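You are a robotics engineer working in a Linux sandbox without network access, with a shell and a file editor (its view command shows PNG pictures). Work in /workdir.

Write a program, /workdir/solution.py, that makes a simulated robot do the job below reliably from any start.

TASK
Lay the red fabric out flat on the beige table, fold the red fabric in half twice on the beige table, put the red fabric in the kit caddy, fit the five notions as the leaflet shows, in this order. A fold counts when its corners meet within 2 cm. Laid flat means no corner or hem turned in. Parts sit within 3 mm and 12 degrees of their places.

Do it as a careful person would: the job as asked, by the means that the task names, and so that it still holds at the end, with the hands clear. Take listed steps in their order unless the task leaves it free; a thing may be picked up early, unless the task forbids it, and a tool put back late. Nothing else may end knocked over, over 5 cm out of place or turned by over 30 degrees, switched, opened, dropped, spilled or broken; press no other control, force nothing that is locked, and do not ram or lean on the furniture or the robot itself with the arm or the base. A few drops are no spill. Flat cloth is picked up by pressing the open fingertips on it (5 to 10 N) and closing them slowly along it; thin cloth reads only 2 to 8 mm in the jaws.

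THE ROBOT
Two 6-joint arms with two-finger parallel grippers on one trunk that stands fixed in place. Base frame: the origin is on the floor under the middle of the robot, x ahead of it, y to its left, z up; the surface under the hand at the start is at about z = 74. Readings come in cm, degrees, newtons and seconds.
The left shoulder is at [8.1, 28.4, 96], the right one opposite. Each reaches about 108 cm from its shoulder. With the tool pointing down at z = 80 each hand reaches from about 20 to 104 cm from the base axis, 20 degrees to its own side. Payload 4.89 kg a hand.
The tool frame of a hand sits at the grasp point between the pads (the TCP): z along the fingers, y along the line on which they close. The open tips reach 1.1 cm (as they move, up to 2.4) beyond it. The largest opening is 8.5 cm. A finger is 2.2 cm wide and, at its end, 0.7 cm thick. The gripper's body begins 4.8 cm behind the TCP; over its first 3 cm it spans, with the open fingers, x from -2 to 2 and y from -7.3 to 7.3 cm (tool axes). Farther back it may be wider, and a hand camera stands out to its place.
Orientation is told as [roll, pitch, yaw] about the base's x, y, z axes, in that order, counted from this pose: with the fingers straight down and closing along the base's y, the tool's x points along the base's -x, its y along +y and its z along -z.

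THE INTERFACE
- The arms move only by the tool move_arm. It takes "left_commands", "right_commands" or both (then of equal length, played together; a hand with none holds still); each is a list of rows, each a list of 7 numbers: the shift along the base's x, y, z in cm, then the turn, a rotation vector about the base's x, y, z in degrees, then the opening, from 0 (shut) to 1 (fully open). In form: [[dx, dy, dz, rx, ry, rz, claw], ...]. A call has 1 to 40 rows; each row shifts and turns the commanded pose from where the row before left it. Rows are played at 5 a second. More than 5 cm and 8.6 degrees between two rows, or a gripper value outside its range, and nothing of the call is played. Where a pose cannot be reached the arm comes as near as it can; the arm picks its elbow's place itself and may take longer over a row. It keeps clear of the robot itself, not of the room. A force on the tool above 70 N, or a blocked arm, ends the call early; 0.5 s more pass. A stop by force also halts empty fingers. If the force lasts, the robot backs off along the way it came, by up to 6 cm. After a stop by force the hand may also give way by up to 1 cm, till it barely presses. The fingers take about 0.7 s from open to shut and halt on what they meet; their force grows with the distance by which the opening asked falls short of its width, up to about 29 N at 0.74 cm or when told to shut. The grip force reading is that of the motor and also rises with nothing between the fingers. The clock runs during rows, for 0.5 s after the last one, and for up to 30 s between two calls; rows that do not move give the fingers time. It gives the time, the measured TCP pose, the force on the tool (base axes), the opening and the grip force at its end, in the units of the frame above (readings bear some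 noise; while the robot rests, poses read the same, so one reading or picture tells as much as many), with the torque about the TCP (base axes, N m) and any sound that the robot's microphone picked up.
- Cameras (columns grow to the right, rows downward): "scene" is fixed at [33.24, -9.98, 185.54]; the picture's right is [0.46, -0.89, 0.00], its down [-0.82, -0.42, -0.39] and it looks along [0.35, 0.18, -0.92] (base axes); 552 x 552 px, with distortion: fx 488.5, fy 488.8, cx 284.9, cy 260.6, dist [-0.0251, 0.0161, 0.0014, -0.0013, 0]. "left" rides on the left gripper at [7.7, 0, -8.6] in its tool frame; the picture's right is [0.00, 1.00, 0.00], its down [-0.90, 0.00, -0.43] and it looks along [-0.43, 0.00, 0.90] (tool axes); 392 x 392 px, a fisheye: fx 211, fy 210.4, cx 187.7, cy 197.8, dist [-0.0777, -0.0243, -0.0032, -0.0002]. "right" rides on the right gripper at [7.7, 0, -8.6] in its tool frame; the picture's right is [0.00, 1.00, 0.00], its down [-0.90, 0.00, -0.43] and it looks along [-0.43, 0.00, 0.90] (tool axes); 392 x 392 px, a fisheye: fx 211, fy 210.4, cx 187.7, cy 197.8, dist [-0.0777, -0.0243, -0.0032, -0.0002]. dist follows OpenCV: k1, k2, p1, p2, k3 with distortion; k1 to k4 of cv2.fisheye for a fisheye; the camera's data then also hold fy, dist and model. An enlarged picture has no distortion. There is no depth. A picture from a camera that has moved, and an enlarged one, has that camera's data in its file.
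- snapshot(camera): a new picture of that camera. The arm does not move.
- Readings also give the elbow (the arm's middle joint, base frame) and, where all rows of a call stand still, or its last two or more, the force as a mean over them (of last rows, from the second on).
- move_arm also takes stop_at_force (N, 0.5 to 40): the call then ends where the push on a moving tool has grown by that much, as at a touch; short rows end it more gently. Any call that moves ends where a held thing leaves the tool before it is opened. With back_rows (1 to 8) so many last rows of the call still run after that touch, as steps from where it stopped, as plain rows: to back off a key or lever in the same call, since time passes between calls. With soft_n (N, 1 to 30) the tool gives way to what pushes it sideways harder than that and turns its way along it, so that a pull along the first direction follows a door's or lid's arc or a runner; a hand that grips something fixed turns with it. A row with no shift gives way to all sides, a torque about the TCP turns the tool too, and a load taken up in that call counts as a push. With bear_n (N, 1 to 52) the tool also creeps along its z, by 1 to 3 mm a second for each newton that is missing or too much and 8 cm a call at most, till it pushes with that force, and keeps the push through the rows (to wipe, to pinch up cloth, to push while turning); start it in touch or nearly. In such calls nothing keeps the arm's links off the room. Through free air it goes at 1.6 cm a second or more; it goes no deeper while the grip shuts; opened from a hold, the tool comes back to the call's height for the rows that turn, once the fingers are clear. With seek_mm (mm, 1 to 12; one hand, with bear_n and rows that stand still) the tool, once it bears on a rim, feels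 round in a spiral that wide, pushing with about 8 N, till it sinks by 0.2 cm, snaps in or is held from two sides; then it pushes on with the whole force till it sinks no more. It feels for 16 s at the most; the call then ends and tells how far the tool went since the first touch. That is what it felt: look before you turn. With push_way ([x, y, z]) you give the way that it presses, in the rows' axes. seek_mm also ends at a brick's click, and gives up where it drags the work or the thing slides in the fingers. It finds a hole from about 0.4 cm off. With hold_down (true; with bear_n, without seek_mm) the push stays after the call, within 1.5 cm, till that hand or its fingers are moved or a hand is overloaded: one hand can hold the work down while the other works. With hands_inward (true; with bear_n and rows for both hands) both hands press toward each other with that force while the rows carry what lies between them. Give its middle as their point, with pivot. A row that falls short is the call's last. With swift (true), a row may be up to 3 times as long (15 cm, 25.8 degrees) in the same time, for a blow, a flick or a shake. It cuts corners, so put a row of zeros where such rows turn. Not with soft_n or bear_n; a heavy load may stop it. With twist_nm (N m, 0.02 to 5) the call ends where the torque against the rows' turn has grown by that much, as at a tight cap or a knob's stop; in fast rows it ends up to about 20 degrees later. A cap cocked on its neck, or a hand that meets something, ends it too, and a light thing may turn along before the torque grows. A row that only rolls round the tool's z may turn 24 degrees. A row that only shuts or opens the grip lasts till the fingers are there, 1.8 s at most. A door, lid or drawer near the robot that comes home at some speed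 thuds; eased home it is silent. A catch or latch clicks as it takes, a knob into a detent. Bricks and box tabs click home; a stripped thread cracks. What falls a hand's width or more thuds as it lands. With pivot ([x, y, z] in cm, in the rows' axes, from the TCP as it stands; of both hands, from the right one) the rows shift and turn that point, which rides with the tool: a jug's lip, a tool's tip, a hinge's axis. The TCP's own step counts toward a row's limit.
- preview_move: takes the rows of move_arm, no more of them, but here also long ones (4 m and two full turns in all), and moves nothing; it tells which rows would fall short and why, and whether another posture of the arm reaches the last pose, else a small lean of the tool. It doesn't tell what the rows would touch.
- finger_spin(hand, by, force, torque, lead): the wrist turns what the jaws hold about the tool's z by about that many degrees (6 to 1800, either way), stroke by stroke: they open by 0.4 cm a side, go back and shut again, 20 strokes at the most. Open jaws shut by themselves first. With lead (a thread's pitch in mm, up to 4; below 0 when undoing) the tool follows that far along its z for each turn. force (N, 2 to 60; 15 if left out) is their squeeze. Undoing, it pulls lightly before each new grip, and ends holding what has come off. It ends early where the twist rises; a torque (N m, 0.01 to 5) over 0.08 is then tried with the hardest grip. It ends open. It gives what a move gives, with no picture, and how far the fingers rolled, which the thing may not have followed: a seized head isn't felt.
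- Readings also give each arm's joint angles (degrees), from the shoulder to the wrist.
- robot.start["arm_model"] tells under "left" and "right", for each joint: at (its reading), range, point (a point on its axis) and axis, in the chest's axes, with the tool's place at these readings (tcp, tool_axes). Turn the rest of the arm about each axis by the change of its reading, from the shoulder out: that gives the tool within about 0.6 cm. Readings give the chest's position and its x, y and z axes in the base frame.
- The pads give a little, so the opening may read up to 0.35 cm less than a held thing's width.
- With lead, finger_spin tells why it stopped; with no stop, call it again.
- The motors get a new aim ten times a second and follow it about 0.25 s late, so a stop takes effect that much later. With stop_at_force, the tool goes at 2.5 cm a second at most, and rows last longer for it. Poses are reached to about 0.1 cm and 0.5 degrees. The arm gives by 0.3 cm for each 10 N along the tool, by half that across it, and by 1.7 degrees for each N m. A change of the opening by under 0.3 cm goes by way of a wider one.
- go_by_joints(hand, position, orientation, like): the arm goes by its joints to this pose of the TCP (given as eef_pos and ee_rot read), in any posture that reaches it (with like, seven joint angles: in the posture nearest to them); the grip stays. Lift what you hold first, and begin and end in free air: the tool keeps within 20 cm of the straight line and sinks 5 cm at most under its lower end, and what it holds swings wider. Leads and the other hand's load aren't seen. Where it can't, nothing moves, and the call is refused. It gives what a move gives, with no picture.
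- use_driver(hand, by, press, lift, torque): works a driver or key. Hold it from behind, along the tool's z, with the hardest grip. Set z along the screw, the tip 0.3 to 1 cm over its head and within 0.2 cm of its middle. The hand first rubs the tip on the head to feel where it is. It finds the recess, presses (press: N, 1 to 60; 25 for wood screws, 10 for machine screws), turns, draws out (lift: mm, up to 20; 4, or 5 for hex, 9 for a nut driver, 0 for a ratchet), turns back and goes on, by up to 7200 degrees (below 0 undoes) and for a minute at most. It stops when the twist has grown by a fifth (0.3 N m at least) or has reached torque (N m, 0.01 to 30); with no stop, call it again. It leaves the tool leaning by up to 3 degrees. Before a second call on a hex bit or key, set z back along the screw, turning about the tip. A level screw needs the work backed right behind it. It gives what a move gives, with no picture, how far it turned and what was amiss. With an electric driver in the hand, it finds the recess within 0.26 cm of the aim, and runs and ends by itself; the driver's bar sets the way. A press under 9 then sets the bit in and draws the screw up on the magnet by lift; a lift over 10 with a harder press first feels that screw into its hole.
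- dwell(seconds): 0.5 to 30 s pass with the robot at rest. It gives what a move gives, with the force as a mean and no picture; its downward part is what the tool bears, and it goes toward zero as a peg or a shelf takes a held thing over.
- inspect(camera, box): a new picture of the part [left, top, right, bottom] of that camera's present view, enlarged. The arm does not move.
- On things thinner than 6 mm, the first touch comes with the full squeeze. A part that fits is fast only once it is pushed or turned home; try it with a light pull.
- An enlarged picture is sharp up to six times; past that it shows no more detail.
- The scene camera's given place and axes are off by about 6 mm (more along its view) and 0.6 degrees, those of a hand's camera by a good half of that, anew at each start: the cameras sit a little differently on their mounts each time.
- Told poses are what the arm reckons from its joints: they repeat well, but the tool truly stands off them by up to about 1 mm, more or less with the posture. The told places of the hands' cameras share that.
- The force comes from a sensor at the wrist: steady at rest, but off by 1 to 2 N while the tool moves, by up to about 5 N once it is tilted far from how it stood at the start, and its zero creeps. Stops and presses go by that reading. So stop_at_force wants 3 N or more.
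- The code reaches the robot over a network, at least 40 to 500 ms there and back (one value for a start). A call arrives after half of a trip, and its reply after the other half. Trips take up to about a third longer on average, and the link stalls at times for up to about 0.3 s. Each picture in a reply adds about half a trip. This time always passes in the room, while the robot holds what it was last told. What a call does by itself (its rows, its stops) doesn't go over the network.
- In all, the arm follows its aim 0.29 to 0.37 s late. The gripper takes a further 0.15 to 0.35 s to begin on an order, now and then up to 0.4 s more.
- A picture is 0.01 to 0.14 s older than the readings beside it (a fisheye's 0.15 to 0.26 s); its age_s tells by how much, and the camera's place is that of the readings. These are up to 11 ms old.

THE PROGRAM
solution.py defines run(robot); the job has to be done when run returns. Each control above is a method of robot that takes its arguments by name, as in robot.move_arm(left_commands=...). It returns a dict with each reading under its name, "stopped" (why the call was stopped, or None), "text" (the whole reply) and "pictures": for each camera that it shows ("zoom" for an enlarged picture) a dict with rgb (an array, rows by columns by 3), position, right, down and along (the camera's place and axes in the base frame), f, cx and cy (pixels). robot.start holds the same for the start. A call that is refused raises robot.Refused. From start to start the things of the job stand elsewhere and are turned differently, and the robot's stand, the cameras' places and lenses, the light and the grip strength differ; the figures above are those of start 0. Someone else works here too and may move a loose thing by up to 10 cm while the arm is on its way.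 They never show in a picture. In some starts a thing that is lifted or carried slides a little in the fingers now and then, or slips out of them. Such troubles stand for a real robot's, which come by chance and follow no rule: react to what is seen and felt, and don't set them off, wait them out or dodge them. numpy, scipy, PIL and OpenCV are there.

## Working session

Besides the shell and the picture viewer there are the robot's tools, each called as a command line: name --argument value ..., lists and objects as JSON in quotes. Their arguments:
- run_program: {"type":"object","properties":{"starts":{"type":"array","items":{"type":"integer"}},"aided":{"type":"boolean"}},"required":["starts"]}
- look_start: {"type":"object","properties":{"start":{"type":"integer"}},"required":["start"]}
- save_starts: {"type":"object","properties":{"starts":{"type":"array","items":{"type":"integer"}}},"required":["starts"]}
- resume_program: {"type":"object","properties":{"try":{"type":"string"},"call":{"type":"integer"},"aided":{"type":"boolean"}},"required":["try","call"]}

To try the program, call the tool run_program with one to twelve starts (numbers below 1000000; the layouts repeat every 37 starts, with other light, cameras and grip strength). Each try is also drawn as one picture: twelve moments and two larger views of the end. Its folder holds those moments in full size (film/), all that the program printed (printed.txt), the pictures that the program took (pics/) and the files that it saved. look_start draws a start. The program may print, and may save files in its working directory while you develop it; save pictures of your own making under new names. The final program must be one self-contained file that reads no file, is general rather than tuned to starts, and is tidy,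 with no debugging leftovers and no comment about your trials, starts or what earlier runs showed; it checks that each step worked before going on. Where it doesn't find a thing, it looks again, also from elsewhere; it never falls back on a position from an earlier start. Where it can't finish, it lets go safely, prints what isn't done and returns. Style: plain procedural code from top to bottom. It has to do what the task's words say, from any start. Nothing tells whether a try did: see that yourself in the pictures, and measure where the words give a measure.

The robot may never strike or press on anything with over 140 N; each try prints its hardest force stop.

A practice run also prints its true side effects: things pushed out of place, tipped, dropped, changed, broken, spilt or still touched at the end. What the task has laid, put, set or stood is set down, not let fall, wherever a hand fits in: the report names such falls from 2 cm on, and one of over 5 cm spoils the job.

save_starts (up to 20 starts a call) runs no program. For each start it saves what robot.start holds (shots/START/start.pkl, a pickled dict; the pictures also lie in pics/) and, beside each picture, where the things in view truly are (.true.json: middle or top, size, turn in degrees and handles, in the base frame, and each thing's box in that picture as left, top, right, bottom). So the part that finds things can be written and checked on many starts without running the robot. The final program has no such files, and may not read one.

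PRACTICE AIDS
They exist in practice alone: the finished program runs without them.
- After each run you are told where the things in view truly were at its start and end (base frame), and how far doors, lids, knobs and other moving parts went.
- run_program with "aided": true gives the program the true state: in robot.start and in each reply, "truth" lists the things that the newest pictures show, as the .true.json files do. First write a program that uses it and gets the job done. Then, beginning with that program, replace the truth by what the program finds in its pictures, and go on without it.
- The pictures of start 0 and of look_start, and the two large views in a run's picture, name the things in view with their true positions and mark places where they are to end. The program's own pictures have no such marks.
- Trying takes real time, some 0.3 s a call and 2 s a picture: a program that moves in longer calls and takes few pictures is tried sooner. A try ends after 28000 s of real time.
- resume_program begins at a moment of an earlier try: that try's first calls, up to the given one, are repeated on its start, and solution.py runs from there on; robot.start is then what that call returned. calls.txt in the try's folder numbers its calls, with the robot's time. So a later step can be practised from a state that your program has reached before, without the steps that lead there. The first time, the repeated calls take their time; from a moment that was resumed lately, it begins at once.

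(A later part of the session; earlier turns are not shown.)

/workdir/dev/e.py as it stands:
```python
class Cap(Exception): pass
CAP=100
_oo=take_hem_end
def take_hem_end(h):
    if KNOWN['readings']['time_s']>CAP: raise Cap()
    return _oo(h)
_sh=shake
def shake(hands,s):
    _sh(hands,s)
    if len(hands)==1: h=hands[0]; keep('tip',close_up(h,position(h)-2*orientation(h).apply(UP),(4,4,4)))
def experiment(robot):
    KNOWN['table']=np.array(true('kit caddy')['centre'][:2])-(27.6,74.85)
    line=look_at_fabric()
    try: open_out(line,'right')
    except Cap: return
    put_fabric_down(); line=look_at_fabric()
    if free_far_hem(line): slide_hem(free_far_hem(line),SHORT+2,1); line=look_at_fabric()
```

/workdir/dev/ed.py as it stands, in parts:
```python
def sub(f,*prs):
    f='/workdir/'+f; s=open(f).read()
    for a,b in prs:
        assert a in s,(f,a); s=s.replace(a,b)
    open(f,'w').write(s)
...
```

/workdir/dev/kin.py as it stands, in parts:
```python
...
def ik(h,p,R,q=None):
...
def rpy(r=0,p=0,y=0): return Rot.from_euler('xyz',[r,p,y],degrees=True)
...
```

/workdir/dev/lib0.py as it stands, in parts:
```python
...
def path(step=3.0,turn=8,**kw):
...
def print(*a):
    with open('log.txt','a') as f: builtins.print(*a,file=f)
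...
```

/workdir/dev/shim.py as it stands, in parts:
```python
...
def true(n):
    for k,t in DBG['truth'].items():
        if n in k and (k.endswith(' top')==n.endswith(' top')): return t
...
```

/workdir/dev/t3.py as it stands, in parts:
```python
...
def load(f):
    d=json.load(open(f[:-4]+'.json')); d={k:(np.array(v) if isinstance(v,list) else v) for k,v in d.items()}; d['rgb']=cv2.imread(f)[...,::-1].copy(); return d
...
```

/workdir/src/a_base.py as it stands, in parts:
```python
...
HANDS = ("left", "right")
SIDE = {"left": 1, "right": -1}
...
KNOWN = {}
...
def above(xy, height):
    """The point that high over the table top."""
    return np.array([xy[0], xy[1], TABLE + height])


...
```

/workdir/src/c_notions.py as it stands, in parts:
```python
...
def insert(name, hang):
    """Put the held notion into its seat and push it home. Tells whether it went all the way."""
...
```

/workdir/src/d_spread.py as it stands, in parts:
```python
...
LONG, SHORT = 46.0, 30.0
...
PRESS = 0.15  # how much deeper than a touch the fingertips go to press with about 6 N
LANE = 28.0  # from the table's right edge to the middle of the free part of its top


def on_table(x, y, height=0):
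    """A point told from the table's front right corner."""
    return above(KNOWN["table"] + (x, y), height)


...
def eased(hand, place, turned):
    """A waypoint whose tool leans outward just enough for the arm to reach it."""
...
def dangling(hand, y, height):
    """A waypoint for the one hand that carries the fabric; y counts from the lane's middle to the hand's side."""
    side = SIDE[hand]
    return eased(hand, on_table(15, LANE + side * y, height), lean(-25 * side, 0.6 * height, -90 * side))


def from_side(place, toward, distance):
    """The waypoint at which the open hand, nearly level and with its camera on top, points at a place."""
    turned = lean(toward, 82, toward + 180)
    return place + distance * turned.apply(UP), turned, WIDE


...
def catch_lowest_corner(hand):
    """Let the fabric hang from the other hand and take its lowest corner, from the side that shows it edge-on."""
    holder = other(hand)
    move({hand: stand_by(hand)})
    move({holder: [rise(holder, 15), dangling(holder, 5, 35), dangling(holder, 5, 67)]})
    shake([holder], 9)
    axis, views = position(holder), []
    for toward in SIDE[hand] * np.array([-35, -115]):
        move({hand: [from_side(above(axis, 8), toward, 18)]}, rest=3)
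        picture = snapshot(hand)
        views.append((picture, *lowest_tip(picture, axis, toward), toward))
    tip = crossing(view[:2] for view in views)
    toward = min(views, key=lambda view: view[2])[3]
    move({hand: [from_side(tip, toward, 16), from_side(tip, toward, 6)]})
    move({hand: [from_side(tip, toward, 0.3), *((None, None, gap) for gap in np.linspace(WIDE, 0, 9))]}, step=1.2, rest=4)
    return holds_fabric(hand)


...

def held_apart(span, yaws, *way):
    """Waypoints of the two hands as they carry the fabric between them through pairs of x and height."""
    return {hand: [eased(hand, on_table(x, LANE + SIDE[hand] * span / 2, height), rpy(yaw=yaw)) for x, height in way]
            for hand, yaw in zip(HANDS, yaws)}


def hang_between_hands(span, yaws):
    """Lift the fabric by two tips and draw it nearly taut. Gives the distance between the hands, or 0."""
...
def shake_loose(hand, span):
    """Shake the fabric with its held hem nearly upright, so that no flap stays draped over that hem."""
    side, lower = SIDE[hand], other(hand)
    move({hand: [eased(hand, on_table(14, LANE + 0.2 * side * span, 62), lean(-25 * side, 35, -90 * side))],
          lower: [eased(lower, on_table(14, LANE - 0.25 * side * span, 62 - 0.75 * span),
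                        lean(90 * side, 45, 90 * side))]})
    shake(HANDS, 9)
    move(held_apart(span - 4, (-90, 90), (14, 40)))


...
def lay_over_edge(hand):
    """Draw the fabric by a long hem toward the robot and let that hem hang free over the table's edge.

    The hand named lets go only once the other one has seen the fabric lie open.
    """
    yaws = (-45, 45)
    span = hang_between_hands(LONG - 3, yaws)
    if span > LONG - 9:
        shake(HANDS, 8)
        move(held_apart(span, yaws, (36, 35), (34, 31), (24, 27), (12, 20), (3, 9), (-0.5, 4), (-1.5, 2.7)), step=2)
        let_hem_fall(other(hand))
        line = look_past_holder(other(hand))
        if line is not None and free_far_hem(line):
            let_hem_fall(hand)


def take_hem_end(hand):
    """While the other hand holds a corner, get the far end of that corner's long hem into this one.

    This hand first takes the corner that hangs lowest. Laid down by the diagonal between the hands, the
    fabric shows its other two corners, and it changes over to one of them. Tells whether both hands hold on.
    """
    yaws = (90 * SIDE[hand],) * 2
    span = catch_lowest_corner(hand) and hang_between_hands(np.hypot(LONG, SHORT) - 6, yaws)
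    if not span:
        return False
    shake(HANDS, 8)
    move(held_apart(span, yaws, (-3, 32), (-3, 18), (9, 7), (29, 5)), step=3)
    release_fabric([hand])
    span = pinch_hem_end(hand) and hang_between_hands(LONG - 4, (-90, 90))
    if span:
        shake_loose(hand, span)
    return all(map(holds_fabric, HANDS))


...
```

```bash
cd /workdir && tail -n 22 runs/049_start38/log.txt | cut -c1-420; sed -n 80,125p src/d_spread.py; python3 - <<'E'
import pickle,glob
f=sorted(glob.glob('shots/*/start.pkl'))[0]
s=pickle.load(open(f,'rb'))
print(s['arm_model'])
E
```

```text
    try: open_out(line,'right')
         ~~~~~~~~^^^^^^^^^^^^^^
  File "solution.py", line 1099, in open_out
    if take_hem_end(hand):
       ~~~~~~~~~~~~^^^^^^
  File "solution.py", line 1545, in take_hem_end
    return _oo(h)
  File "solution.py", line 1515, in g
    r=f(*a,**k); more=''
  File "solution.py", line 1077, in take_hem_end
    span = catch_lowest_corner(hand) and hang_between_hands(np.hypot(LONG, SHORT) - 6, yaws)
           ~~~~~~~~~~~~~~~~~~~^^^^^^
  File "solution.py", line 1515, in g
    r=f(*a,**k); more=''
  File "solution.py", line 985, in catch_lowest_corner
    move({hand: [from_side(above(axis, 8), toward, 18)]}, rest=3)
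    ~~~~^^^^^^^^^^^^^^^^^^^^^^^^^^^^^^^^^^^^^^^^^^^^^^^^^^^^^^^^^
  File "solution.py", line 136, in move
    raise RuntimeError("a pose is out of reach")
RuntimeError: a pose is out of reach

real 51.86 sim 30.8
    turn = wrap(np.degrees(np.angle(np.sum(chords ** 4))) / 4, 90, along)
    axes = np.array([heading(turn), heading(turn + 90)])
    low, high = np.transpose([(np.median(values[values < values.min() + 2]), np.median(values[values > values.max() - 2]))
                              for values in axes @ line.T])
    return (low + high) / 2 @ axes, turn, *(high - low - 2 * BLUR)


def tips_of(line):
    """Where an outline comes to a point: place, direction into the fabric and angle between the two edges."""
    def edges(near, far):
        ahead, behind = (np.roll(line, way * far, 0) - np.roll(line, way * near, 0) for way in (-1, 1))
        first, last = (np.degrees(np.arctan2(edge[:, 1], edge[:, 0])) for edge in (ahead, behind))
        return first, (last - first) % 360

    _, bend = edges(0, 10)
    first, angle = edges(2, 16)
    sharpest = (bend == ndimage.minimum_filter1d(bend, 17, mode="wrap")) & (bend < 150)
    return [dict(place=line[index], inward=first[index] + angle[index] / 2, angle=angle[index])
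            for index in np.flatnonzero(sharpest)]


def outermost_tip(line, hand):
    """The tip that stands out most on that hand's side, the sharper the better."""
    return max(tips_of(line), key=lambda tip: SIDE[hand] * tip["place"][1] - max(tip["angle"] - 95, 0) / 6)


def square_tips(line, within):
    return [tip for tip in tips_of(line) if abs(tip["angle"] - 90) < within]


def long_hem(line, way):
    """The two corners, by hand, of the long hem that lies free farthest along x (way 1) or against it (-1)."""
    def along_edge(tip, far):
        return abs(abs(wrap(angle_of(far["place"] - tip["place"]) - tip["inward"])) - 45) < 25

    tips = sorted(square_tips(line, 32), key=lambda tip: -tip["place"][1])
    hems = [dict(left=left, right=right) for index, left in enumerate(tips) for right in tips[index + 1:]
            if -4.5 < length(left["place"] - right["place"]) - LONG < 1.2
            and along_edge(left, right) and along_edge(right, left)
            and min(left["place"][0], right["place"][0]) > KNOWN["table"][0] - 0.5]
    return max(hems, key=lambda hem: way * (hem["left"]["place"] + hem["right"]["place"])[0], default=None)


def free_far_hem(line):
    """The far long hem, if it lies free and the fabric lies spread behind it."""
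    hem = long_hem(line, 1)
{'left': {'at': [-8.84, 12.85, 0.0, 90.58, 103.42, 90.01, -8.85], 'range': [[-170.0, 170.0], [-95.0, 112.0], [0.0, 0.0], [2.0, 164.0], [-66.0, 273.0], [-170.0, 170.0], [-175.0, 175.0]], 'point': [[6.0, 42.0, 0.0], [8.12, 28.36, 0.0], [8.12, 28.36, 0.0], [15.45, 42.76, 41.44], [53.12, 48.62, 32.33], [55.07, 36.07, 32.33], [64.95, 37.61, 22.33]], 'axis': [[0.0, 0.0, -1.0], [-0.1536, 0.9881, 0.0], [0.0, 0.0, 0.0], [-0.1536, 0.9881, 0.0], [0.1536, -0.9881, 0.0], [0.9881, 0.1536, -0.0001], [0.0002, -0.0001, 1.0]], 'slides': [False, False, False, False, False, False, False], 'tcp': [64.95, 37.61, 8.13], 'tool_axes': [[-1.0, 0.0001, 0.0002], [0.0001, 1.0, 0.0001], [-0.0002, 0.0001, -1.0]]}, 'right': {'at': [13.31, 6.51, 0.0, 102.34, 108.87, 89.96, 13.35], 'range': [[-170.0, 170.0], [-95.0, 112.0], [0.0, 0.0], [2.0, 164.0], [-66.0, 273.0], [-170.0, 170.0], [-175.0, 175.0]], 'point': [[6.0, -42.0, 0.0], [2.82, -28.57, 0.0], [2.82, -28.57, 0.0], [10.53, -40.21, 42.23], [46.63, -31.67, 29.56], [43.71, -19.31, 29.56], [53.44, -17.0, 19.56]], 'axis': [[0.0, 0.0, 1.0], [-0.2303, 0.9731, 0.0], [0.0, 0.0, 0.0], [-0.2303, 0.9731, 0.0], [0.2303, -0.9731, 0.0], [-0.9731, -0.2303, -0.0003], [0.0002, 0.0008, -1.0]], 'slides': [False, False, False, False, False, False, False], 'tcp': [53.44, -16.99, 5.36], 'tool_axes': [[-1.0, 0.0005, -0.0002], [0.0005, 1.0, 0.0008], [0.0002, 0.0008, -1.0]]}}
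```

```bash
cd /workdir && cat src/e_fold.py; diff src_045/d_spread.py src/d_spread.py | grep '^<' | cut -c1-160; ls dev
```

```text
# ---------------------------------------------------------------- folding and stowing the fabric

OVERHANG = 1.7  # how far a hem is slid over the table's edge, so that a finger gets under it
OFF_MIDDLE = 2.2  # the packet is gripped this much nearer its four loose corners, so that none of them flops over


def hem_grip(point, inward, tilt, roll, gap=0.0, flip=-90):
    """The waypoint that puts the lower finger's inner tip on a point, the fingers tilted toward inward."""
    leaning = lean(inward, tilt, inward)
    turned = leaning * rpy(roll=roll) * rpy(yaw=flip)
    offset = leaning.apply([gap / 2, 0, 1.1 * abs(np.sin(np.radians(roll)))])
    return point + offset + tip_reach(gap) * turned.apply(UP), turned, gap


def scoop_ways(edge, inward, tilt, roll, flip=-90):
    """Ways to a hem that juts over the table's edge: one brings a finger up under it, one shuts the jaws on it."""
    def waypoint(inside, height, gap=6.0):
        return hem_grip(above(edge[:2] + inside * heading(inward), height), inward, tilt, roll, gap, flip)

    under = [waypoint(*step) for step in ((-4, 3), (-3.6, -2.6), (-0.45, -2.8), (-0.45, -0.5), (-0.3, 0.5), (0.3, 0.75))]
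    gaps = [*np.linspace(6, 0, 9), 0]
    return under, [(*waypoint(0.3, 0.75, before)[:2], gap) for before, gap in zip(gaps, gaps[1:])]


def scoop(ways):
    """Take hems from the table's edge along each hand's pair of ways; unless all hands hold, back out again."""
    move({hand: [rise(hand, 12), (under[0][0] + 6 * UP, *under[0][1:]), under[0]] for hand, (under, _) in ways.items()})
    move({hand: under for hand, (under, _) in ways.items()}, step=1, rest=1)
    move({hand: shut for hand, (_, shut) in ways.items()}, rest=3)
    if all(map(holds_fabric, ways)):
        return True
    move({hand: [*shut[::-1], (), (), under[0]] for hand, (under, shut) in ways.items()}, step=1)
    return False


def first_reachable(hand, plans):
    """Of some plans (scoop ways, then a further way), the first that the arm can follow."""
    for (under, shut), way in plans:
        if reachable({hand: [rise(hand, 12), *under, (under[1][0] - 0.8, *under[1][1:]), shut[-1], *way]}):
            return (under, shut), way
    raise RuntimeError("the fabric lies out of reach")


def lay_hem_down(hands, inward):
    """Open the jaws a little and sweep on, so that the hem slips out and falls flat."""
    move({hand: [(None, None, 2.1)] for hand in hands}, rest=3)
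    ways = {}
    for hand in hands:
        beyond = position(hand) + [*(4 * heading(inward)), 0.7]
        ways[hand] = [eased(hand, place, orientation(hand)) for place in (beyond, beyond + 5 * UP)]
    move(ways, step=1)


def hem_turn(end, landing, side, tilt, back, roll):
    """The plan to scoop up the near hem close to its end and to turn it over in an arc till it is at landing."""
    y = end - side * (3.2 - 1.2 * np.tan(np.radians(roll)))
    arc = []
    for share in np.linspace(0, 1, 11)[1:]:
        point = on_table(0.3 + (landing - 0.3) * share, y, 0.8 + 10.5 * np.sin(np.pi * share))
        arc.append(hem_grip(point, 0, tilt - (tilt + back) * share, roll * side, flip=-90 * side))
    return scoop_ways(on_table(0, y), 0, tilt, roll * side, -90 * side), arc


def fold_lengthwise(line):
    """Fold the near long hem onto the far one. Gives the fabric's outline afterward."""
    deep = box_of(line, 0)[2]
    slide_hem(straight_hem(line, -1), -OVERHANG, -1)
    line = look_at_fabric()
    move({hand: stand_by(hand) for hand in HANDS})
    plans = {}
    for hand, side in SIDE.items():
        corner = straight_hem(line, 1)[hand]["place"] - KNOWN["table"]
        overhang = deep - corner[0]
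        if abs(overhang - OVERHANG) > 0.8:
            return line
        plans[hand] = first_reachable(hand, [
            hem_turn(corner[1], corner[0] - overhang - 1.3, side, tilt, back, roll)
            for tilt, back in ((45, 20), (38, 10), (30, 0)) for roll in (0, 15, -15, 30, -30, 45)])
    if scoop({hand: plan[0] for hand, plan in plans.items()}):
        move({hand: plan[1] for hand, plan in plans.items()}, step=1.5, rest=1)
        lay_hem_down(HANDS, 0)
        iron_hems(look_at_fabric(), [1])
    return look_at_fabric()


def fold_crosswise(line):
    """Fold the strip's right end onto its left end. Gives the fabric's outline afterward."""
    middle, turn, long, _ = box_of(line, 90)
    goal = above((middle[0], KNOWN["table"][1] + 3.8 - OVERHANG), 0)
    slide({"right": (middle + (3.8 - long / 2) * heading(turn), goal, turn)}, WIDE, 90 - turn)
    line = look_at_fabric()
    middle, turn, long, _ = box_of(line, 90)
    end = middle + long / 2 * heading(turn)
    lying = (end[1] - KNOWN["table"][1]) / heading(turn)[1]
    if abs(long - lying - OVERHANG) > 0.8:
        return line
    move({"left": stand_by("left")})
    edge, landing = end - lying * heading(turn), lying - OVERHANG - 1.5
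    peel = [(2, 4, 55), (8, 7, 55), (22, 9, 55), (landing - 5.4, 6, 55), (landing - 1.4, 3.5, 55),
            (landing, 1.6, 50), (landing, 1.55, 12), (landing, 1.5, -25)]
    ways, way = first_reachable("right", [
        (scoop_ways(edge, turn, 55, roll),
         [hem_grip(above(edge + inside * heading(turn), height), turn, tilt, roll) for inside, height, tilt in peel])
        for roll in (0, -15, -30, 15, -45)])
    if scoop({"right": ways}):
        move({"right": way}, step=1.5, rest=1)
        lay_hem_down(["right"], turn)
        iron("left", straight_hem(look_at_fabric(), 1)["left"])
    return look_at_fabric()


def has_size(line, long, wide):
    """Whether the fabric's layers lie on each other: it covers a rectangle of that size and hardly more."""
    turn = box_of(line, 90)[1]
    excess = np.ptp(line @ np.transpose([heading(turn), heading(turn + 90)]), axis=0) - (long, wide)
    return -1.5 < excess[0] < 1.7 and -1.2 < excess[1] < 1.5 and area_of(line) > 0.9 * long * wide


def fold_twice(line):
    """Fold the flat fabric in half twice. Gives its outline, or None if a fold came out untidy."""
    line = fold_lengthwise(line)
    for _ in range(3):
        if has_size(line, LONG, SHORT / 2):
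            line = fold_crosswise(line)
    return line if has_size(line, LONG / 2, SHORT / 2) else None


def take_packet(line, open_end):
    """Turn the packet's open end over the table's edge and grip all its layers. Gives its way into the tray."""
    middle, turn, long, _ = box_of(line, open_end)
    slide({"left": (middle + (long / 2 - 9) * heading(turn), on_table(8 - OVERHANG, LANE + 14), turn - 270)},
          WIDE, 180 - turn)
    middle, turn, _, _ = box_of(look_at_fabric(), 0)
    move({"right": stand_by("right")})
    middle += OFF_MIDDLE * heading(turn + 90)
    edge = middle + (KNOWN["table"][0] - middle[0]) / heading(turn)[0] * heading(turn)
    lift = [(above(edge + (x, 0), height), turn, tilt) for x, height, tilt in ((2, 6, 30), (7, 16, 10), (17, 27, 0))]
    caddy = KNOWN["caddy"]
    lay = [(placed(caddy, above((TRAY_MIDDLE - OFF_MIDDLE + height / 15, y), height)), caddy[2] + 90, tilt)
           for y, height, tilt in ((11, 27, 0), (12, 21.5, 0), (8, 19, 5), (3, 16, 15), (-4, 9.5, 25), (-8, 2.2, 32))]
    ways, way = first_reachable("left", [
        (scoop_ways(edge, turn, 45, roll), [eased("left", *hem_grip(*pose, roll)[:2]) for pose in lift + lay])
        for roll in (0, 15, 30)])
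    return way if scoop({"left": ways}) else None


def look_at_tray():
    """The outline of the fabric in and around the caddy, or None."""
    tray = placed(KNOWN["caddy"], above((TRAY_MIDDLE, 0), TRAY_FLOOR))
    move({"left": [rise("left", 16)]})
    hover("left", tray + (6, 0, 22), rpy())
    return fabric_outline(snapshot("left"), tray - (30, 25, 0), tray + (20, 30, 0), TRAY_FLOOR + 0.7)


def lies_in_tray(line):
    if line is None:
        return False
    axes = np.transpose([heading(KNOWN["caddy"][2]), heading(KNOWN["caddy"][2] + 90)])
    inside = np.all(abs((line - KNOWN["caddy"][:2]) @ axes - (TRAY_MIDDLE, 0)) < (10.5, HALF_WIDTH))
    return inside and has_size(line, LONG / 2, SHORT / 2)


def fetch_fabric():
    """Take fabric that lies badly in or by the caddy back to the free part of the table."""
    for inward in (-90, 0, -45):
        line = look_at_tray()
        if line is not None and pinch("left", dict(place=line.mean(0), inward=inward), 0, TRAY_FLOOR):
            move({"left": [rise("left", 25), rise("left", 50)]}, step=2)
            move({"left": [eased("left", on_table(19, LANE, 50), orientation("left"))]}, step=2)
            return put_fabric_down()


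def stow_packet(line):
    """Lay the folded fabric in the caddy's tray. Tells whether it lies there, still folded."""
    find_caddy()
    way = take_packet(line, 90) or take_packet(look_at_fabric(), 180) or take_packet(look_at_fabric(), 180)
    if not way:
        return False
    move({"left": way}, step=1.5, rest=1)
    move({"left": [(None, None, 2.1)]}, rest=3)
    back = heading(KNOWN["caddy"][2] - 90)
    move({"left": [position("left") + [*(far * back), up] for far, up in ((1.5, 0.7), (2.8, 3), (3, 10))]}, step=1)
    line = look_at_tray()
    if lies_in_tray(line):
        iron("left", straight_hem(line, -1)["right"], TRAY_FLOOR)
        line = look_at_tray()
    return lies_in_tray(line)


def put_fabric_away():
    """Lay the fabric flat, fold it and put it in the tray; where a step comes out untidy, begin anew."""
    for _ in range(6):
        line = spread_fabric()
        try:
            line = fold_twice(line)
            if line is None:
                continue
            if stow_packet(line):
                return
        except RuntimeError as trouble:
            print(f"Beginning anew with the fabric, as {trouble}.")
            put_fabric_down()
        fetch_fabric()
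    raise RuntimeError("the fabric wouldn't come into the tray evenly folded")
<     red, green, blue = cv2.split(cv2.GaussianBlur(sample(picture, picture["rgb"], points), (0, 0), 1))
<     pink = ((red + blue) / 2 - green > 0.035 * red + 2) & (red > blue)
<     patch = largest_patch(ndimage.binary_opening(pink, iterations=2)).astype(np.uint8)
<     return eased(hand, on_table(19, LANE + side * y, height), lean(-25 * side, 0.6 * height, -90 * side))
< def trail(hand, sink):
<     """Let the fabric hang from one hand, then draw it aside, lower by sink, so that its end trails on the table."""
<     move({other(hand): stand_by(other(hand))})
<     move({hand: [rise(hand, 15), dangling(hand, 3, 35), dangling(hand, 3, 62)]})
<     shake([hand], 9)
<     for across in (-10, -5, 0):
<         way = ((across, 58), (across + 3, 53), (10, 46 - sink), (28, 39 - sink), (34 - 4 * SIDE[hand], 30 - sink))
<         ways = {hand: [dangling(hand, y, height) for y, height in way]}
<         if reachable(ways):
<             break
<     move(ways, step=3)
< def pinch_next(hand, choose):
<     """While the other hand holds on, look at the fabric and pinch the tip that choose picks from its outline."""
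<         tip = line is not None and choose(line, hand)
< def trailing_corner(line, hand):
<     tip = outermost_tip(line, hand)
<     return tip["angle"] < 105 and tip
< 
< 
< def hem_end(line, hand):
<     """Of the two corners that trail behind a diagonal, at best the one that a long hem joins to the other hand."""
<     held = position(other(hand))[:2]
<     tips = [tip for tip in square_tips(line, 20) if tip["place"][0] < held[0] - 10 and length(tip["place"] - held) > 24]
<     return min(tips, key=lambda tip: (length(tip["place"] - held) < 31, tip["place"][0]), default=None)
< 
< 
< def held_apart(span, yaw, *way):
<     return {hand: [eased(hand, on_table(x, LANE + side * span / 2, height), rpy(yaw=-yaw * side)) for x, height in way]
<             for hand, side in SIDE.items()}
< def hang_between_hands(span, yaw):
<     move(held_apart(slack, yaw, (14, 36)), rest=2)
<     if move(held_apart(span, yaw, (14, 36)), step=0.4, stop_at_force=3.5):
<         move(held_apart(span, yaw, (14, 36)))
<     move(held_apart(span - 4, 90, (14, 40)))
<     span = hang_between_hands(LONG - 3, 45)
<         move(held_apart(span, 45, (36, 35), (34, 31), (24, 27), (12, 20), (3, 9), (-0.5, 4), (-1.5, 2.7)), step=2)
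<     held = any(trail(other(hand), sink) and pinch_next(hand, choose)
<                for sink, choose in ((0, trailing_corner), (8, outermost_tip)))
<     span = held and hang_between_hands(np.hypot(LONG, SHORT) - 6, 90)
<     move(held_apart(span, 90, (-3, 32), (-3, 18), (9, 7), (29, 5)), step=3)
<     span = pinch_next(hand, hem_end) and hang_between_hands(LONG - 4, 90)
b.sh
cy.py
dm.py
e.py
e_air.py
e_full.py
e_hang.py
ed.py
f1.py
fab.py
fin.py
fl.py
fo.py
hang.py
heap.py
kin.py
l.sh
last.sh
lay.py
ld.py
lib0.py
lo.py
mont.py
off.py
pi.py
r.sh
s.py
shim.py
states.py
t1.py
t2.py
t3.py
t4.py
th.py
th2.py
th3.py
z.py
zc.py
zt.py
```

```bash
cd /workdir && grep -n '#1[0-4] ' runs/049_start38/log.txt | cut -c1-600; cat dev/kin.py; sed -n 1,20p runs/049_start38/calls.txt | cut -c1-200; grep STATE runs/045_start*/log.txt | sed -E "s/.*start([0-9]+).*'table': (\[[^]]*\]).*/\1 \2/"
```

```text
10:  #10 t=17 l2 [50.61, 38.14, 103.96] [0.0, 0.0, 0.0] F[-0.2, -0.3, 0.3] o8.52
11:  #11 t=21 r16 [53.64, -16.92, 140.98] [-37.1, -15.8, 95.0] F[-0.8, -0.9, -0.6] o0.16
12:  #12 t=25 r14 [53.64, -16.87, 140.98] [-37.6, -15.7, 95.3] F[-0.9, -1.0, -0.4] o0.20
13:  #14 t=31 l32 [40.48, -1.12, 87.04] [-43.3, 64.0, 98.5] F[1.6, 1.6, -0.3] o8.52 left hand out of reach, approached as far as the arm can: row 26 (row 26: the arm would meet the robot's body; short by 1.2 cm and 4.0 degrees)
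import pickle, numpy as np
from scipy.spatial.transform import Rotation as Rot
AM=pickle.load(open('/workdir/shots/0/start.pkl','rb'))['arm_model']
CH=np.array([0,0,96.])
DOWN=np.diag([-1.,1.,-1.])
def fk(h,q):
    m=AM[h]; R=np.eye(3); t=np.zeros(3); pts=[]; axs=[]
    for a,p,q0,qq in zip(m['axis'],m['point'],m['at'],q):
        a=np.array(a); p=np.array(p)
        pts.append(R@p+t+CH); axs.append(R@a)
        if not a.any(): continue
        Q=Rot.from_rotvec(a/np.linalg.norm(a)*np.radians(qq-q0)).as_matrix()
        t=t+R@(p-Q@p); R=R@Q
    return R@np.array(m['tcp'])+t+CH,R@np.array(m['tool_axes']).T@DOWN,np.array(pts),np.array(axs)
def ik(h,p,R,q=None):
    q=np.array(AM[h]['at'] if q is None else q,float)
    for i in range(200):
        t,M,pts,ax=fk(h,q)
        e=np.r_[np.array(p)-t,30*(R*Rot.from_matrix(M).inv()).as_rotvec()]
        if np.linalg.norm(e)<0.01: break
        J=np.vstack([np.cross(ax,t-pts).T,30*ax.T])
        dq=np.linalg.solve(J.T@J+0.5*np.eye(7),J.T@e)
        dq*=min(1,0.15/np.abs(dq).max())
        q+=np.degrees(dq); q[3]=max(q[3],2)
    rg=np.array(AM[h]['range'])
    return q,np.linalg.norm(e)<0.05 and np.all(q>=rg[:,0]-1e-6) and np.all(q<=rg[:,1]+1e-6),pts
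def rpy(r=0,p=0,y=0): return Rot.from_euler('xyz',[r,p,y],degrees=True)
if __name__=='__main__':
    np.set_printoptions(precision=1,suppress=True,linewidth=200)
    for h,R,z in (('left',rpy(),76.4),('left',rpy(),100),('left',rpy(),115),('left',Rot.from_rotvec(np.radians([-22,-22,0])),76.4),('left',Rot.from_rotvec(np.radians([-22,-22,0])),115),('right',rpy(),76.4),('right',rpy(),120)):
        print(h,R.as_rotvec(degrees=True),z)
        out=[]
        for y in range(-50,61,10):
            best=None;q=None
            for x in range(36,115,2):
                q,ok,_=ik(h,[x,y,z],R,q)
                if ok: best=x
                elif best: break
                else: q=None; break
            out.append((y,best))
        print('  ',out)
1 1.7 s move_arm
2 1.8 s preview_move
3 3.5 s move_arm
4 3.5 s snapshot
5 7.5 s move_arm
6 9.6 s move_arm
7 12.9 s move_arm
8 15.1 s move_arm
9 16.4 s move_arm
10 17.4 s move_arm
11 21.3 s move_arm
12 24.8 s move_arm
13 24.9 s inspect
14 30.8 s move_arm
39 [53.492, -44.853]
40 [43.72, -49.983]
43 [43.488, -49.886]
44 [53.588, -44.938]
45 [43.508, -45.011]
47 [48.505, -44.852]
49 [48.592, -44.791]
51 [53.538, -49.894]
52 [48.416, -44.979]
54 [53.518, -49.867]
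55 [48.512, -44.994]
56 [43.702, -49.856]
```

```bash
cd /workdir && sed -n 1,45p src/b_scene.py; python3 - <<'E'
import json
for t in json.load(open('shots/1/pics/000_scene.true.json')):
    print({k:v for k,v in t.items() if k in('name','centre','top','size')})
E
```

```text
# ---------------------------------------------------------------- the table and the caddy

# The caddy's own frame: origin midway along its row of seats, x toward the tray, y along the row.
MAT_TOP = 0.3
SEAT_FLOOR = 1.2
STRIP_TOP = 2.2
TRAY_RIM = 3.7
TRAY_FLOOR = 1.1
TRAY_MIDDLE = 14.6
HALF_WIDTH = 13.7

# In the leaflet's order. seat: place along the row; grip: height of the fingertips on it; tint: hue, hue range
# and least saturation of the part that gives it away; area: how large that part shows; mark: how high it shows
# over the foot; seated: how high it may show over the table once fitted; barrel: its length on a pen.
NOTIONS = {
    "tape measure": dict(seat=2.7, radius=2.5, height=2.2, grip=1.15,
                         tint=(60, 17, 0.35), area=(14, 30), mark=2.0, seated=3.45),
    "pincushion": dict(seat=9.8, radius=2.4, height=4.1, grip=1.2,
                       tint=(125, 40, 0.18), area=(0.3, 2), mark=4.0, seated=5.45),
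    "chalk liner": dict(seat=-7.1, radius=0.75, height=6.0, grip=2.6,
                        tint=(217, 20, 0.3), area=(0.8, 9), mark=2.0, seated=5.0, barrel=4.0),
    "glue pen": dict(seat=-3.0, radius=1.0, height=7.2, grip=3.4,
                     tint=(278, 34, 0.2), area=(1.5, 14), mark=2.3, seated=5.6, barrel=5.0),
    "thimble": dict(seat=-11.0, radius=1.0, height=2.3, grip=0.45,
                    tint=(47, 8.5, 0.52), area=(1.5, 7), mark=1.0, seated=3.7),
}
WOOD = (35, 10, 0.2)
TOMATO = (359, 12, 0.6)
BRASS_ON_WOOD = (37, 6, 0.76)


def outline(first, last, height):
    """Edge points along a straight outline: place, normal to its right, and 1 to mark an outline."""
    points = np.linspace(above(first, height), above(last, height), int(2 * length(np.subtract(last, first))))
    normal = [*heading(angle_of(np.subtract(last, first)) - 90), 0]
    return np.hstack([points, np.tile([*normal, 1], (len(points), 1))])


def caddy_edges(hidden):
    edges = [outline((-4, 13), (-4, -13), STRIP_TOP),
             outline((-3.5, -HALF_WIDTH), (3, -HALF_WIDTH), STRIP_TOP),
             outline((3, HALF_WIDTH), (-3.5, HALF_WIDTH), STRIP_TOP)]
    for name, notion in NOTIONS.items():
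        if name not in ("thimble", *hidden, *KNOWN["fitted"]):Traceback (most recent call last):
  File "<stdin>", line 3, in <module>
AttributeError: 'str' object has no attribute 'items'
```

View /workdir/start0/pics/000_scene.png

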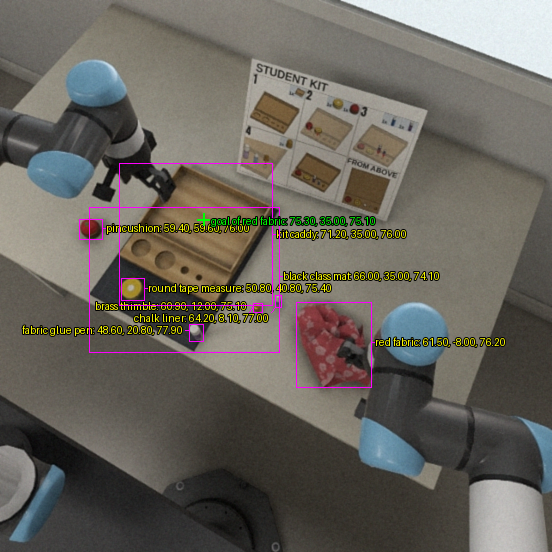

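```bash
cd /workdir && python3 - <<'E'
import json,sys
j=json.load(open('shots/1/pics/000_scene.true.json'))
for t in j[[k for k in j if isinstance(j[k],list)][0]]:
    print({k:v for k,v in t.items() if k in('name','centre','top','size')})
sys.path.insert(0,'dev')
from kin import *
np.set_printoptions(precision=0,suppress=True,linewidth=220)
def heading(a): return np.array([np.cos(np.radians(a)),np.sin(np.radians(a))])
def lean(t,tilt,yaw): return Rot.from_rotvec([*(tilt*heading(t-90)),0],degrees=True)*rpy(y=yaw)
for h,s in(('left',1),('right',-1)):
  for X in(58.6,73.5):
    for tw in(-40,-50,-80,-115,-125):
      for d in(16,):
        q=None; P=np.array([X,-19-5*s,74+17.])
        p0=np.array([X-8,-12+43*s,104])
        for f in np.linspace(0,1,12):
            R=lean(tw*s,70*f,tw*s*f); p1=P+d*lean(tw*s,70,0).apply([0,0,1])
            q,ok,pts=ik(h,p0+(p1-p0)*f,R,q)
        print(h,X,tw,d,ok,q,'elb',pts[3]-[0,0,74],'w1',pts[4]-[0,0,74],'w2',pts[5]-[0,0,74],'w3',pts[6]-[0,0,74])
E
```

```text
{'name': 'red fabric', 'centre': [60.2, -6.3, 76.2]}
{'name': 'beige table', 'top': [81.5, 32.0, 74.0], 'size': [142.0, 84.0]}
{'name': 'kit caddy', 'top': [70.3, 35.0, 75.1], 'size': [26.2, 19.5]}
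{'name': 'fabric glue pen', 'centre': [53.1, 55.3, 77.6], 'size': [2.0, 2.0, 7.2]}
{'name': 'round tape measure', 'centre': [45.8, 40.8, 75.4], 'size': [5.0, 5.0, 2.2]}
{'name': 'brass thimble', 'centre': [47.3, 64.6, 75.1], 'size': [2.0, 2.0, 2.3]}
{'name': 'pincushion', 'centre': [43.0, 26.6, 76.3], 'size': [4.8, 4.8, 4.1]}
{'name': 'chalk liner', 'centre': [48.3, 33.8, 77.3], 'size': [1.5, 1.5, 6.0]}
{'name': 'kit caddy', 'centre': [66.2, 35.0, 76.0], 'size': [27.4, 29.0, 3.4]}
{'name': 'black class mat', 'centre': [61.0, 35.0, 74.1], 'size': [30.0, 42.0, 0.3]}
left 58.6 -40 16 True [ 44.  36.   0. 117. 223.  94.   1.] elb [23. 24. 56.] w1 [36. 12. 21.] w2 [27.  3. 21.] w3 [37. -6. 27.]
left 58.6 -50 16 True [ 36.  35.   0. 120. 224.  77.  -5.] elb [25. 27. 57.] w1 [39. 17. 21.] w2 [31.  7. 21.] w3 [40. -2. 27.]
left 58.6 -80 16 True [ 18.  37.   0. 111. 200.  34. -33.] elb [30. 34. 56.] w1 [50. 27. 23.] w2 [46. 15. 23.] w3 [54.  4. 27.]
left 58.6 -115 16 True [  15.   45.    0.   71.   89.   22. -118.] elb [35. 34. 52.] w1 [69. 25. 35.] w2 [66. 13. 35.] w3 [71.  2. 27.]
left 58.6 -125 16 True [  16.   56.    0.   46.   60.   27. -135.] elb [40. 32. 46.] w1 [77. 21. 37.] w2 [73.  9. 37.] w3 [75. -1. 27.]
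left 73.5 -40 16 True [ 34.  43.   0. 101. 214.  84.  -2.] elb [30. 25. 53.] w1 [49. 13. 21.] w2 [42.  2. 21.] w3 [52. -6. 27.]
left 73.5 -50 16 True [ 27.  43.   0. 102. 213.  68.  -8.] elb [31. 28. 53.] w1 [52. 18. 21.] w2 [46.  7. 21.] w3 [55. -2. 27.]
left 73.5 -80 16 True [ 14.  47.   0.  87. 182.  31. -38.] elb [36. 34. 51.] w1 [63. 27. 23.] w2 [60. 15. 23.] w3 [69.  4. 27.]
left 73.5 -115 16 True [  12.   73.    0.   15.   57.   24. -124.] elb [46. 33. 35.] w1 [84. 24. 36.] w2 [81. 12. 36.] w3 [85.  2. 27.]
left 73.5 -125 16 False [  13.  124.    0.    2.  -38.   29. -137.] elb [40. 33. -2.] w1 [ 71.  26. -25.] w2 [ 68.  14. -25.] w3 [ 56.   8. -23.]
right 58.6 -40 16 True [-25.  18.   0. 162. 229.  32. -36.] elb [ 18. -47.  62.] w1 [ 18. -47.  23.] w2 [ 24. -36.  23.] w3 [ 37. -32.  27.]
right 58.6 -50 16 True [-30.   7.   0. 157. 189.  22. -63.] elb [ 11. -44.  64.] w1 [ 20. -49.  26.] w2 [ 26. -38.  26.] w3 [ 40. -36.  27.]
right 58.6 -80 16 True [ -28.   11.    0.  121.   92.   27. -133.] elb [ 14. -45.  64.] w1 [ 39. -59.  37.] w2 [ 45. -48.  37.] w3 [ 54. -42.  27.]
right 58.6 -115 16 True [ -16.   39.    0.   74.   52.   45. -159.] elb [ 32. -49.  55.] w1 [ 66. -59.  40.] w2 [ 70. -47.  40.] w3 [ 71. -40.  27.]
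right 58.6 -125 16 True [ -13.   47.    0.   60.   43.   51. -163.] elb [ 37. -48.  51.] w1 [ 73. -56.  40.] w2 [ 76. -44.  40.] w3 [ 75. -37.  27.]
right 73.5 -40 16 True [-15.  27.   0. 136. 221.  40. -26.] elb [ 25. -46.  60.] w1 [ 36. -49.  22.] w2 [ 39. -37.  22.] w3 [ 52. -32.  27.]
right 73.5 -50 16 True [-19.  27.   0. 131. 202.  28. -42.] elb [ 24. -48.  60.] w1 [ 38. -53.  24.] w2 [ 42. -41.  24.] w3 [ 55. -36.  27.]
right 73.5 -80 16 True [ -21.   28.    0.   99.  100.   23. -120.] elb [ 25. -49.  59.] w1 [ 54. -60.  35.] w2 [ 59. -48.  35.] w3 [ 69. -42.  27.]
right 73.5 -115 16 True [ -13.   65.    0.   27.   32.   43. -157.] elb [ 43. -50.  40.] w1 [ 82. -59.  39.] w2 [ 85. -47.  39.] w3 [ 85. -40.  27.]
right 73.5 -125 16 False [ -11.  138.    0.    2.  -52.   48. -161.] elb [ 34. -47.  -9.] w1 [ 59. -52. -39.] w2 [ 62. -39. -39.] w3 [ 55. -31. -30.]
```

```bash
cd /workdir && cat dev/ed.py && python3 - <<'E'
import sys; sys.path.insert(0,'dev')
from ed import *
F='src/d_spread.py'
sub(F,
('return eased(hand, on_table(15, LANE + side * y, height), lean(-25 * side, 0.6 * height, -90 * side))',
 'place = above((DANGLE_X, KNOWN["table"][1] + LANE + side * y), height)\n    return eased(hand, place, lean(-25 * side, 0.6 * height, -90 * side))'),
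('LANE = 28.0  # from the table\'s right edge to the middle of the free part of its top\n',
 'LANE = 28.0  # from the table\'s right edge to the middle of the free part of its top\nDANGLE_X = 66.0  # fabric that hangs this far from the trunk leaves a hand room to come at it from the side\n'),
('''nearly level and with its camera on top, points at a place."""
    turned = lean(toward, 82, toward + 180)''','''nearly level and with its camera below, points at a place."""
    turned = lean(toward, 68, toward)'''),
('dangling(holder, 5, 35), dangling(holder, 5, 67)','dangling(holder, 5, 35), dangling(holder, 5, 66)'),
('np.array([-35, -115])','np.array([-43, -115])'),
('from_side(above(axis, 8), toward, 18)','from_side(above(axis, 20), toward, 22)'),
('def held_apart(span, yaws, *way):','def held_apart(span, yaw, *way):'),
('''    return {hand: [eased(hand, on_table(x, LANE + SIDE[hand] * span / 2, height), rpy(yaw=yaw)) for x, height in way]
            for hand, yaw in zip(HANDS, yaws)}''','''    return {hand: [eased(hand, on_table(x, LANE + side * span / 2, height), rpy(yaw=-yaw * side)) for x, height in way]
            for hand, side in SIDE.items()}'''),
('    yaws = (-45, 45)\n    span = hang_between_hands(LONG - 3, yaws)','    span = hang_between_hands(LONG - 3, 45)'),
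('held_apart(span, yaws, (36, 35)','held_apart(span, 45, (36, 35)'),
('    yaws = (90 * SIDE[hand],) * 2\n',''),
('SHORT) - 6, yaws)','SHORT) - 6, 90)'),
('held_apart(span, yaws, (-3, 32)','held_apart(span, 90, (-3, 32)'),
('LONG - 4, (-90, 90))','LONG - 4, 90)'),
('span - 4, (-90, 90),','span - 4, 90,'),
)
s=open(F).read().replace('yaws','yaw'); open(F,'w').write(s)
E
bash dev/b.sh; cat dev/lo.py; tail -3 dev/e.py; grep CAP dev/e.py
```

```text
def sub(f,*prs):
    f='/workdir/'+f; s=open(f).read()
    for a,b in prs:
        assert a in s,(f,a); s=s.replace(a,b)
    open(f,'w').write(s)
def fn(f,name,new):
    import re
    f='/workdir/'+f; s=open(f).read()
    a=s.index('def %s('%name); m=re.search(r'\n\n\n',s[a:]); b=a+m.start() if m else len(s.rstrip('\n'))
    s=s[:a]+new.strip('\n')+s[b:] if new.strip() else s[:a-3]+s[b:]
    open(f,'w').write(s)
from off import *
ims=[];lab=[]
cols=int(sys.argv[1]); S=int(sys.argv[2])
for r in sorted(sum((glob.glob('runs/%s*'%a) for a in sys.argv[3:]),[])):
    for p in sorted(lds(r,'low')+lds(r,'tip'),key=lambda p:p['call']):
        im=bgr(p).copy()
        if p['tag']=='low':
            try: m,a=lowest_tip(p,p['axis'],p['toward']); cv2.circle(im,tuple(int(v) for v in project(p,m)),4,(255,255,0),1)
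            except RuntimeError: pass
            for i,q in enumerate(tr(p,'red fabric')['own_corners']): cv2.putText(im,str(i),tuple(int(v) for v in project(p,q)),0,0.5,(0,255,0),1)
        ims.append(cv2.resize(im,(S,S),interpolation=cv2.INTER_AREA)); lab.append(r.split('start')[1]+' #%d'%p['call'])
mont(ims,cols,'v/a.png',lab)
    except Cap: return
    put_fabric_down(); line=look_at_fabric()
    if free_far_hem(line): slide_hem(free_far_hem(line),SHORT+2,1); line=look_at_fabric()
CAP=100
    if KNOWN['readings']['time_s']>CAP: raise Cap()
```

run_program --starts '[38,39,43,44]' --aided true

```text
start 38: the program ran to its end; ended at 131 s after 56 calls; force stops 0; side effects: kit fabric is still touched; picture: runs/050_start38/film.png
truly, at the start (base frame, cm): red fabric middle [60.2, -6.3, 76.2], its own corners [[67.5, -11.2, 74.6], [58.5, 4.8, 74.6], [62.2, -9.7, 78.7], [61.6, -21.8, 74.1]], 20% lying open; beige table top [81.5, 32.0, 74.0], turned 90.0 degrees; kit caddy top [70.3, 35.0, 75.1], turned -90.0 degrees; fabric glue pen middle [53.1, 55.3, 77.6], turned -159.0 degrees; round tape measure middle [45.8, 40.8, 75.4], turned -90.0 degrees; brass thimble middle [47.3, 64.6, 75.1], turned 3.0 degrees; pincushion middle [43.0, 26.6, 76.3], turned -43.0 degrees; chalk liner middle [48.3, 33.8, 77.3], turned 168.0 degrees; kit caddy middle [66.2, 35.0, 76.0], turned -90.0 degrees; black class mat middle [61.0, 35.0, 74.1], turned -90.0 degrees; leaflet middle [97.0, 12.2, 87.3], turned -81.0 degrees
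truly, at the end (base frame, cm): red fabric middle [50.8, -14.4, 74.2], its own corners [[57.1, -31.4, 74.1], [66.2, 7.4, 74.1], [37.1, 8.0, 74.4], [36.7, -31.1, 72.3]], 84% lying open; beige table top [81.5, 32.0, 74.0], turned 90.0 degrees; kit caddy top [70.3, 35.0, 75.1], turned -90.0 degrees; fabric glue pen middle [53.1, 55.3, 77.6], turned -159.0 degrees; round tape measure middle [45.8, 40.8, 75.4], turned -90.0 degrees; brass thimble middle [47.3, 64.6, 75.1], turned 3.0 degrees; pincushion middle [43.0, 26.6, 76.3], turned -43.0 degrees; chalk liner middle [48.3, 33.8, 77.3], turned 168.0 degrees; black class mat middle [61.0, 35.0, 74.1], turned -90.0 degrees; kit caddy middle [66.2, 35.0, 76.0], turned -90.0 degrees

start 39: the program ran to its end; ended at 116 s after 45 calls; force stops 0; side effects: kit fabric is still touched; picture: runs/050_start39/film.png
truly, at the start (base frame, cm): red fabric middle [75.7, -6.9, 76.1], its own corners [[82.0, -12.6, 74.3], [79.8, 4.2, 74.6], [79.8, -9.4, 78.6], [69.5, -20.8, 74.1]], 20% lying open; beige table top [96.5, 27.0, 74.0], turned 90.0 degrees; kit caddy top [85.3, 30.0, 75.1], turned -90.0 degrees; fabric glue pen middle [63.1, 55.6, 77.6], turned 55.0 degrees; round tape measure middle [81.3, 8.4, 75.1], turned 39.0 degrees; brass thimble middle [69.3, 54.0, 75.1], turned 105.0 degrees; pincushion middle [60.6, 19.7, 76.3], turned -168.0 degrees; chalk liner middle [65.2, 6.7, 77.0], turned -60.0 degrees; black class mat middle [76.0, 30.0, 74.1], turned -90.0 degrees; kit caddy middle [81.2, 30.0, 76.0], turned -90.0 degrees
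truly, at the end (base frame, cm): red fabric middle [69.4, 2.1, 85.5], its own corners [[70.5, 9.4, 78.5], [73.9, -5.8, 84.8], [66.5, 5.9, 106.9], [72.5, 6.1, 77.3]], 11% lying open; beige table top [96.5, 27.0, 74.0], turned 90.0 degrees; kit caddy top [85.3, 30.0, 75.1], turned -90.0 degrees; fabric glue pen middle [63.1, 55.6, 77.6], turned 55.0 degrees; round tape measure middle [85.3, 9.6, 75.1], turned 62.0 degrees; brass thimble middle [69.3, 54.0, 75.1], turned 105.0 degrees; pincushion middle [60.6, 19.7, 76.3], turned -168.0 degrees; chalk liner middle [69.9, 14.1, 74.7], turned 84.0 degrees; kit caddy middle [81.2, 30.0, 76.0], turned -90.0 degrees; black class mat middle [76.0, 30.0, 74.1], turned -90.0 degrees

start 43: the program ran to its end; ended at 24 s after 12 calls; force stops 0; side effects: none; picture: runs/050_start43/film.png
truly, at the start (base frame, cm): red fabric middle [68.0, -15.0, 75.9], its own corners [[73.8, -20.8, 75.3], [74.1, -4.6, 74.1], [66.1, -21.0, 78.4], [62.0, -28.2, 74.1]], 19% lying open; beige table top [86.5, 22.0, 74.0], turned 90.0 degrees; kit caddy top [75.3, 25.0, 75.1], turned -90.0 degrees; fabric glue pen middle [45.4, 23.9, 77.9], turned 149.0 degrees; round tape measure middle [59.9, 3.3, 75.1], turned 33.0 degrees; brass thimble middle [54.1, 32.2, 75.4], turned 134.0 degrees; pincushion middle [49.2, 17.5, 76.3], turned 29.0 degrees; chalk liner middle [47.7, 33.4, 77.3], turned -117.0 degrees; kit caddy middle [71.2, 25.0, 76.0], turned -90.0 degrees; black class mat middle [66.0, 25.0, 74.1], turned -90.0 degrees
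truly, at the end (base frame, cm): red fabric middle [67.6, -15.3, 75.7], its own corners [[73.6, -21.2, 75.8], [74.1, -4.6, 74.1], [64.9, -21.4, 77.4], [61.6, -29.1, 74.1]], 21% lying open; beige table top [86.5, 22.0, 74.0], turned 90.0 degrees; kit caddy top [75.3, 25.0, 75.1], turned -90.0 degrees; fabric glue pen middle [45.4, 23.9, 77.9], turned 149.0 degrees; round tape measure middle [59.9, 3.3, 75.1], turned 33.0 degrees; brass thimble middle [54.1, 32.2, 75.4], turned 134.0 degrees; pincushion middle [49.2, 17.5, 76.3], turned 29.0 degrees; chalk liner middle [47.7, 33.4, 77.3], turned -117.0 degrees; black class mat middle [66.0, 25.0, 74.1], turned -90.0 degrees; kit caddy middle [71.2, 25.0, 76.0], turned -90.0 degrees

start 44: the program ran to its end; ended at 122 s after 46 calls; force stops 0; side effects: kit fabric is still touched; picture: runs/050_start44/film.png
truly, at the start (base frame, cm): red fabric middle [68.1, -12.9, 76.4], its own corners [[74.7, -16.6, 76.0], [67.2, -3.0, 74.8], [70.3, -15.9, 79.8], [68.1, -28.7, 74.1]], 18% lying open; beige table top [96.5, 27.0, 74.0], turned 90.0 degrees; kit caddy top [85.3, 30.0, 75.1], turned -90.0 degrees; fabric glue pen middle [61.8, 48.6, 75.0], turned 0.0 degrees; round tape measure middle [68.9, 8.6, 75.1], turned 121.0 degrees; brass thimble middle [62.5, 34.4, 75.4], turned -14.0 degrees; pincushion middle [59.9, 18.4, 76.3], turned 143.0 degrees; chalk liner middle [56.8, 30.7, 77.3], turned -24.0 degrees; black class mat middle [76.0, 30.0, 74.1], turned -90.0 degrees; kit caddy middle [81.2, 30.0, 76.0], turned -90.0 degrees
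truly, at the end (base frame, cm): red fabric middle [69.4, -4.6, 84.8], its own corners [[65.4, -19.9, 76.7], [72.7, 4.8, 82.5], [66.6, 2.5, 108.6], [69.7, -13.9, 75.6]], 17% lying open; beige table top [96.5, 27.0, 74.0], turned 90.0 degrees; kit caddy top [85.3, 30.0, 75.1], turned -90.0 degrees; fabric glue pen middle [61.8, 48.6, 75.0], turned 0.0 degrees; round tape measure middle [68.9, 8.6, 75.1], turned 121.0 degrees; brass thimble middle [62.5, 34.4, 75.4], turned -14.0 degrees; pincushion middle [59.9, 18.4, 76.3], turned 143.0 degrees; chalk liner middle [56.8, 30.7, 77.3], turned -24.0 degrees
```

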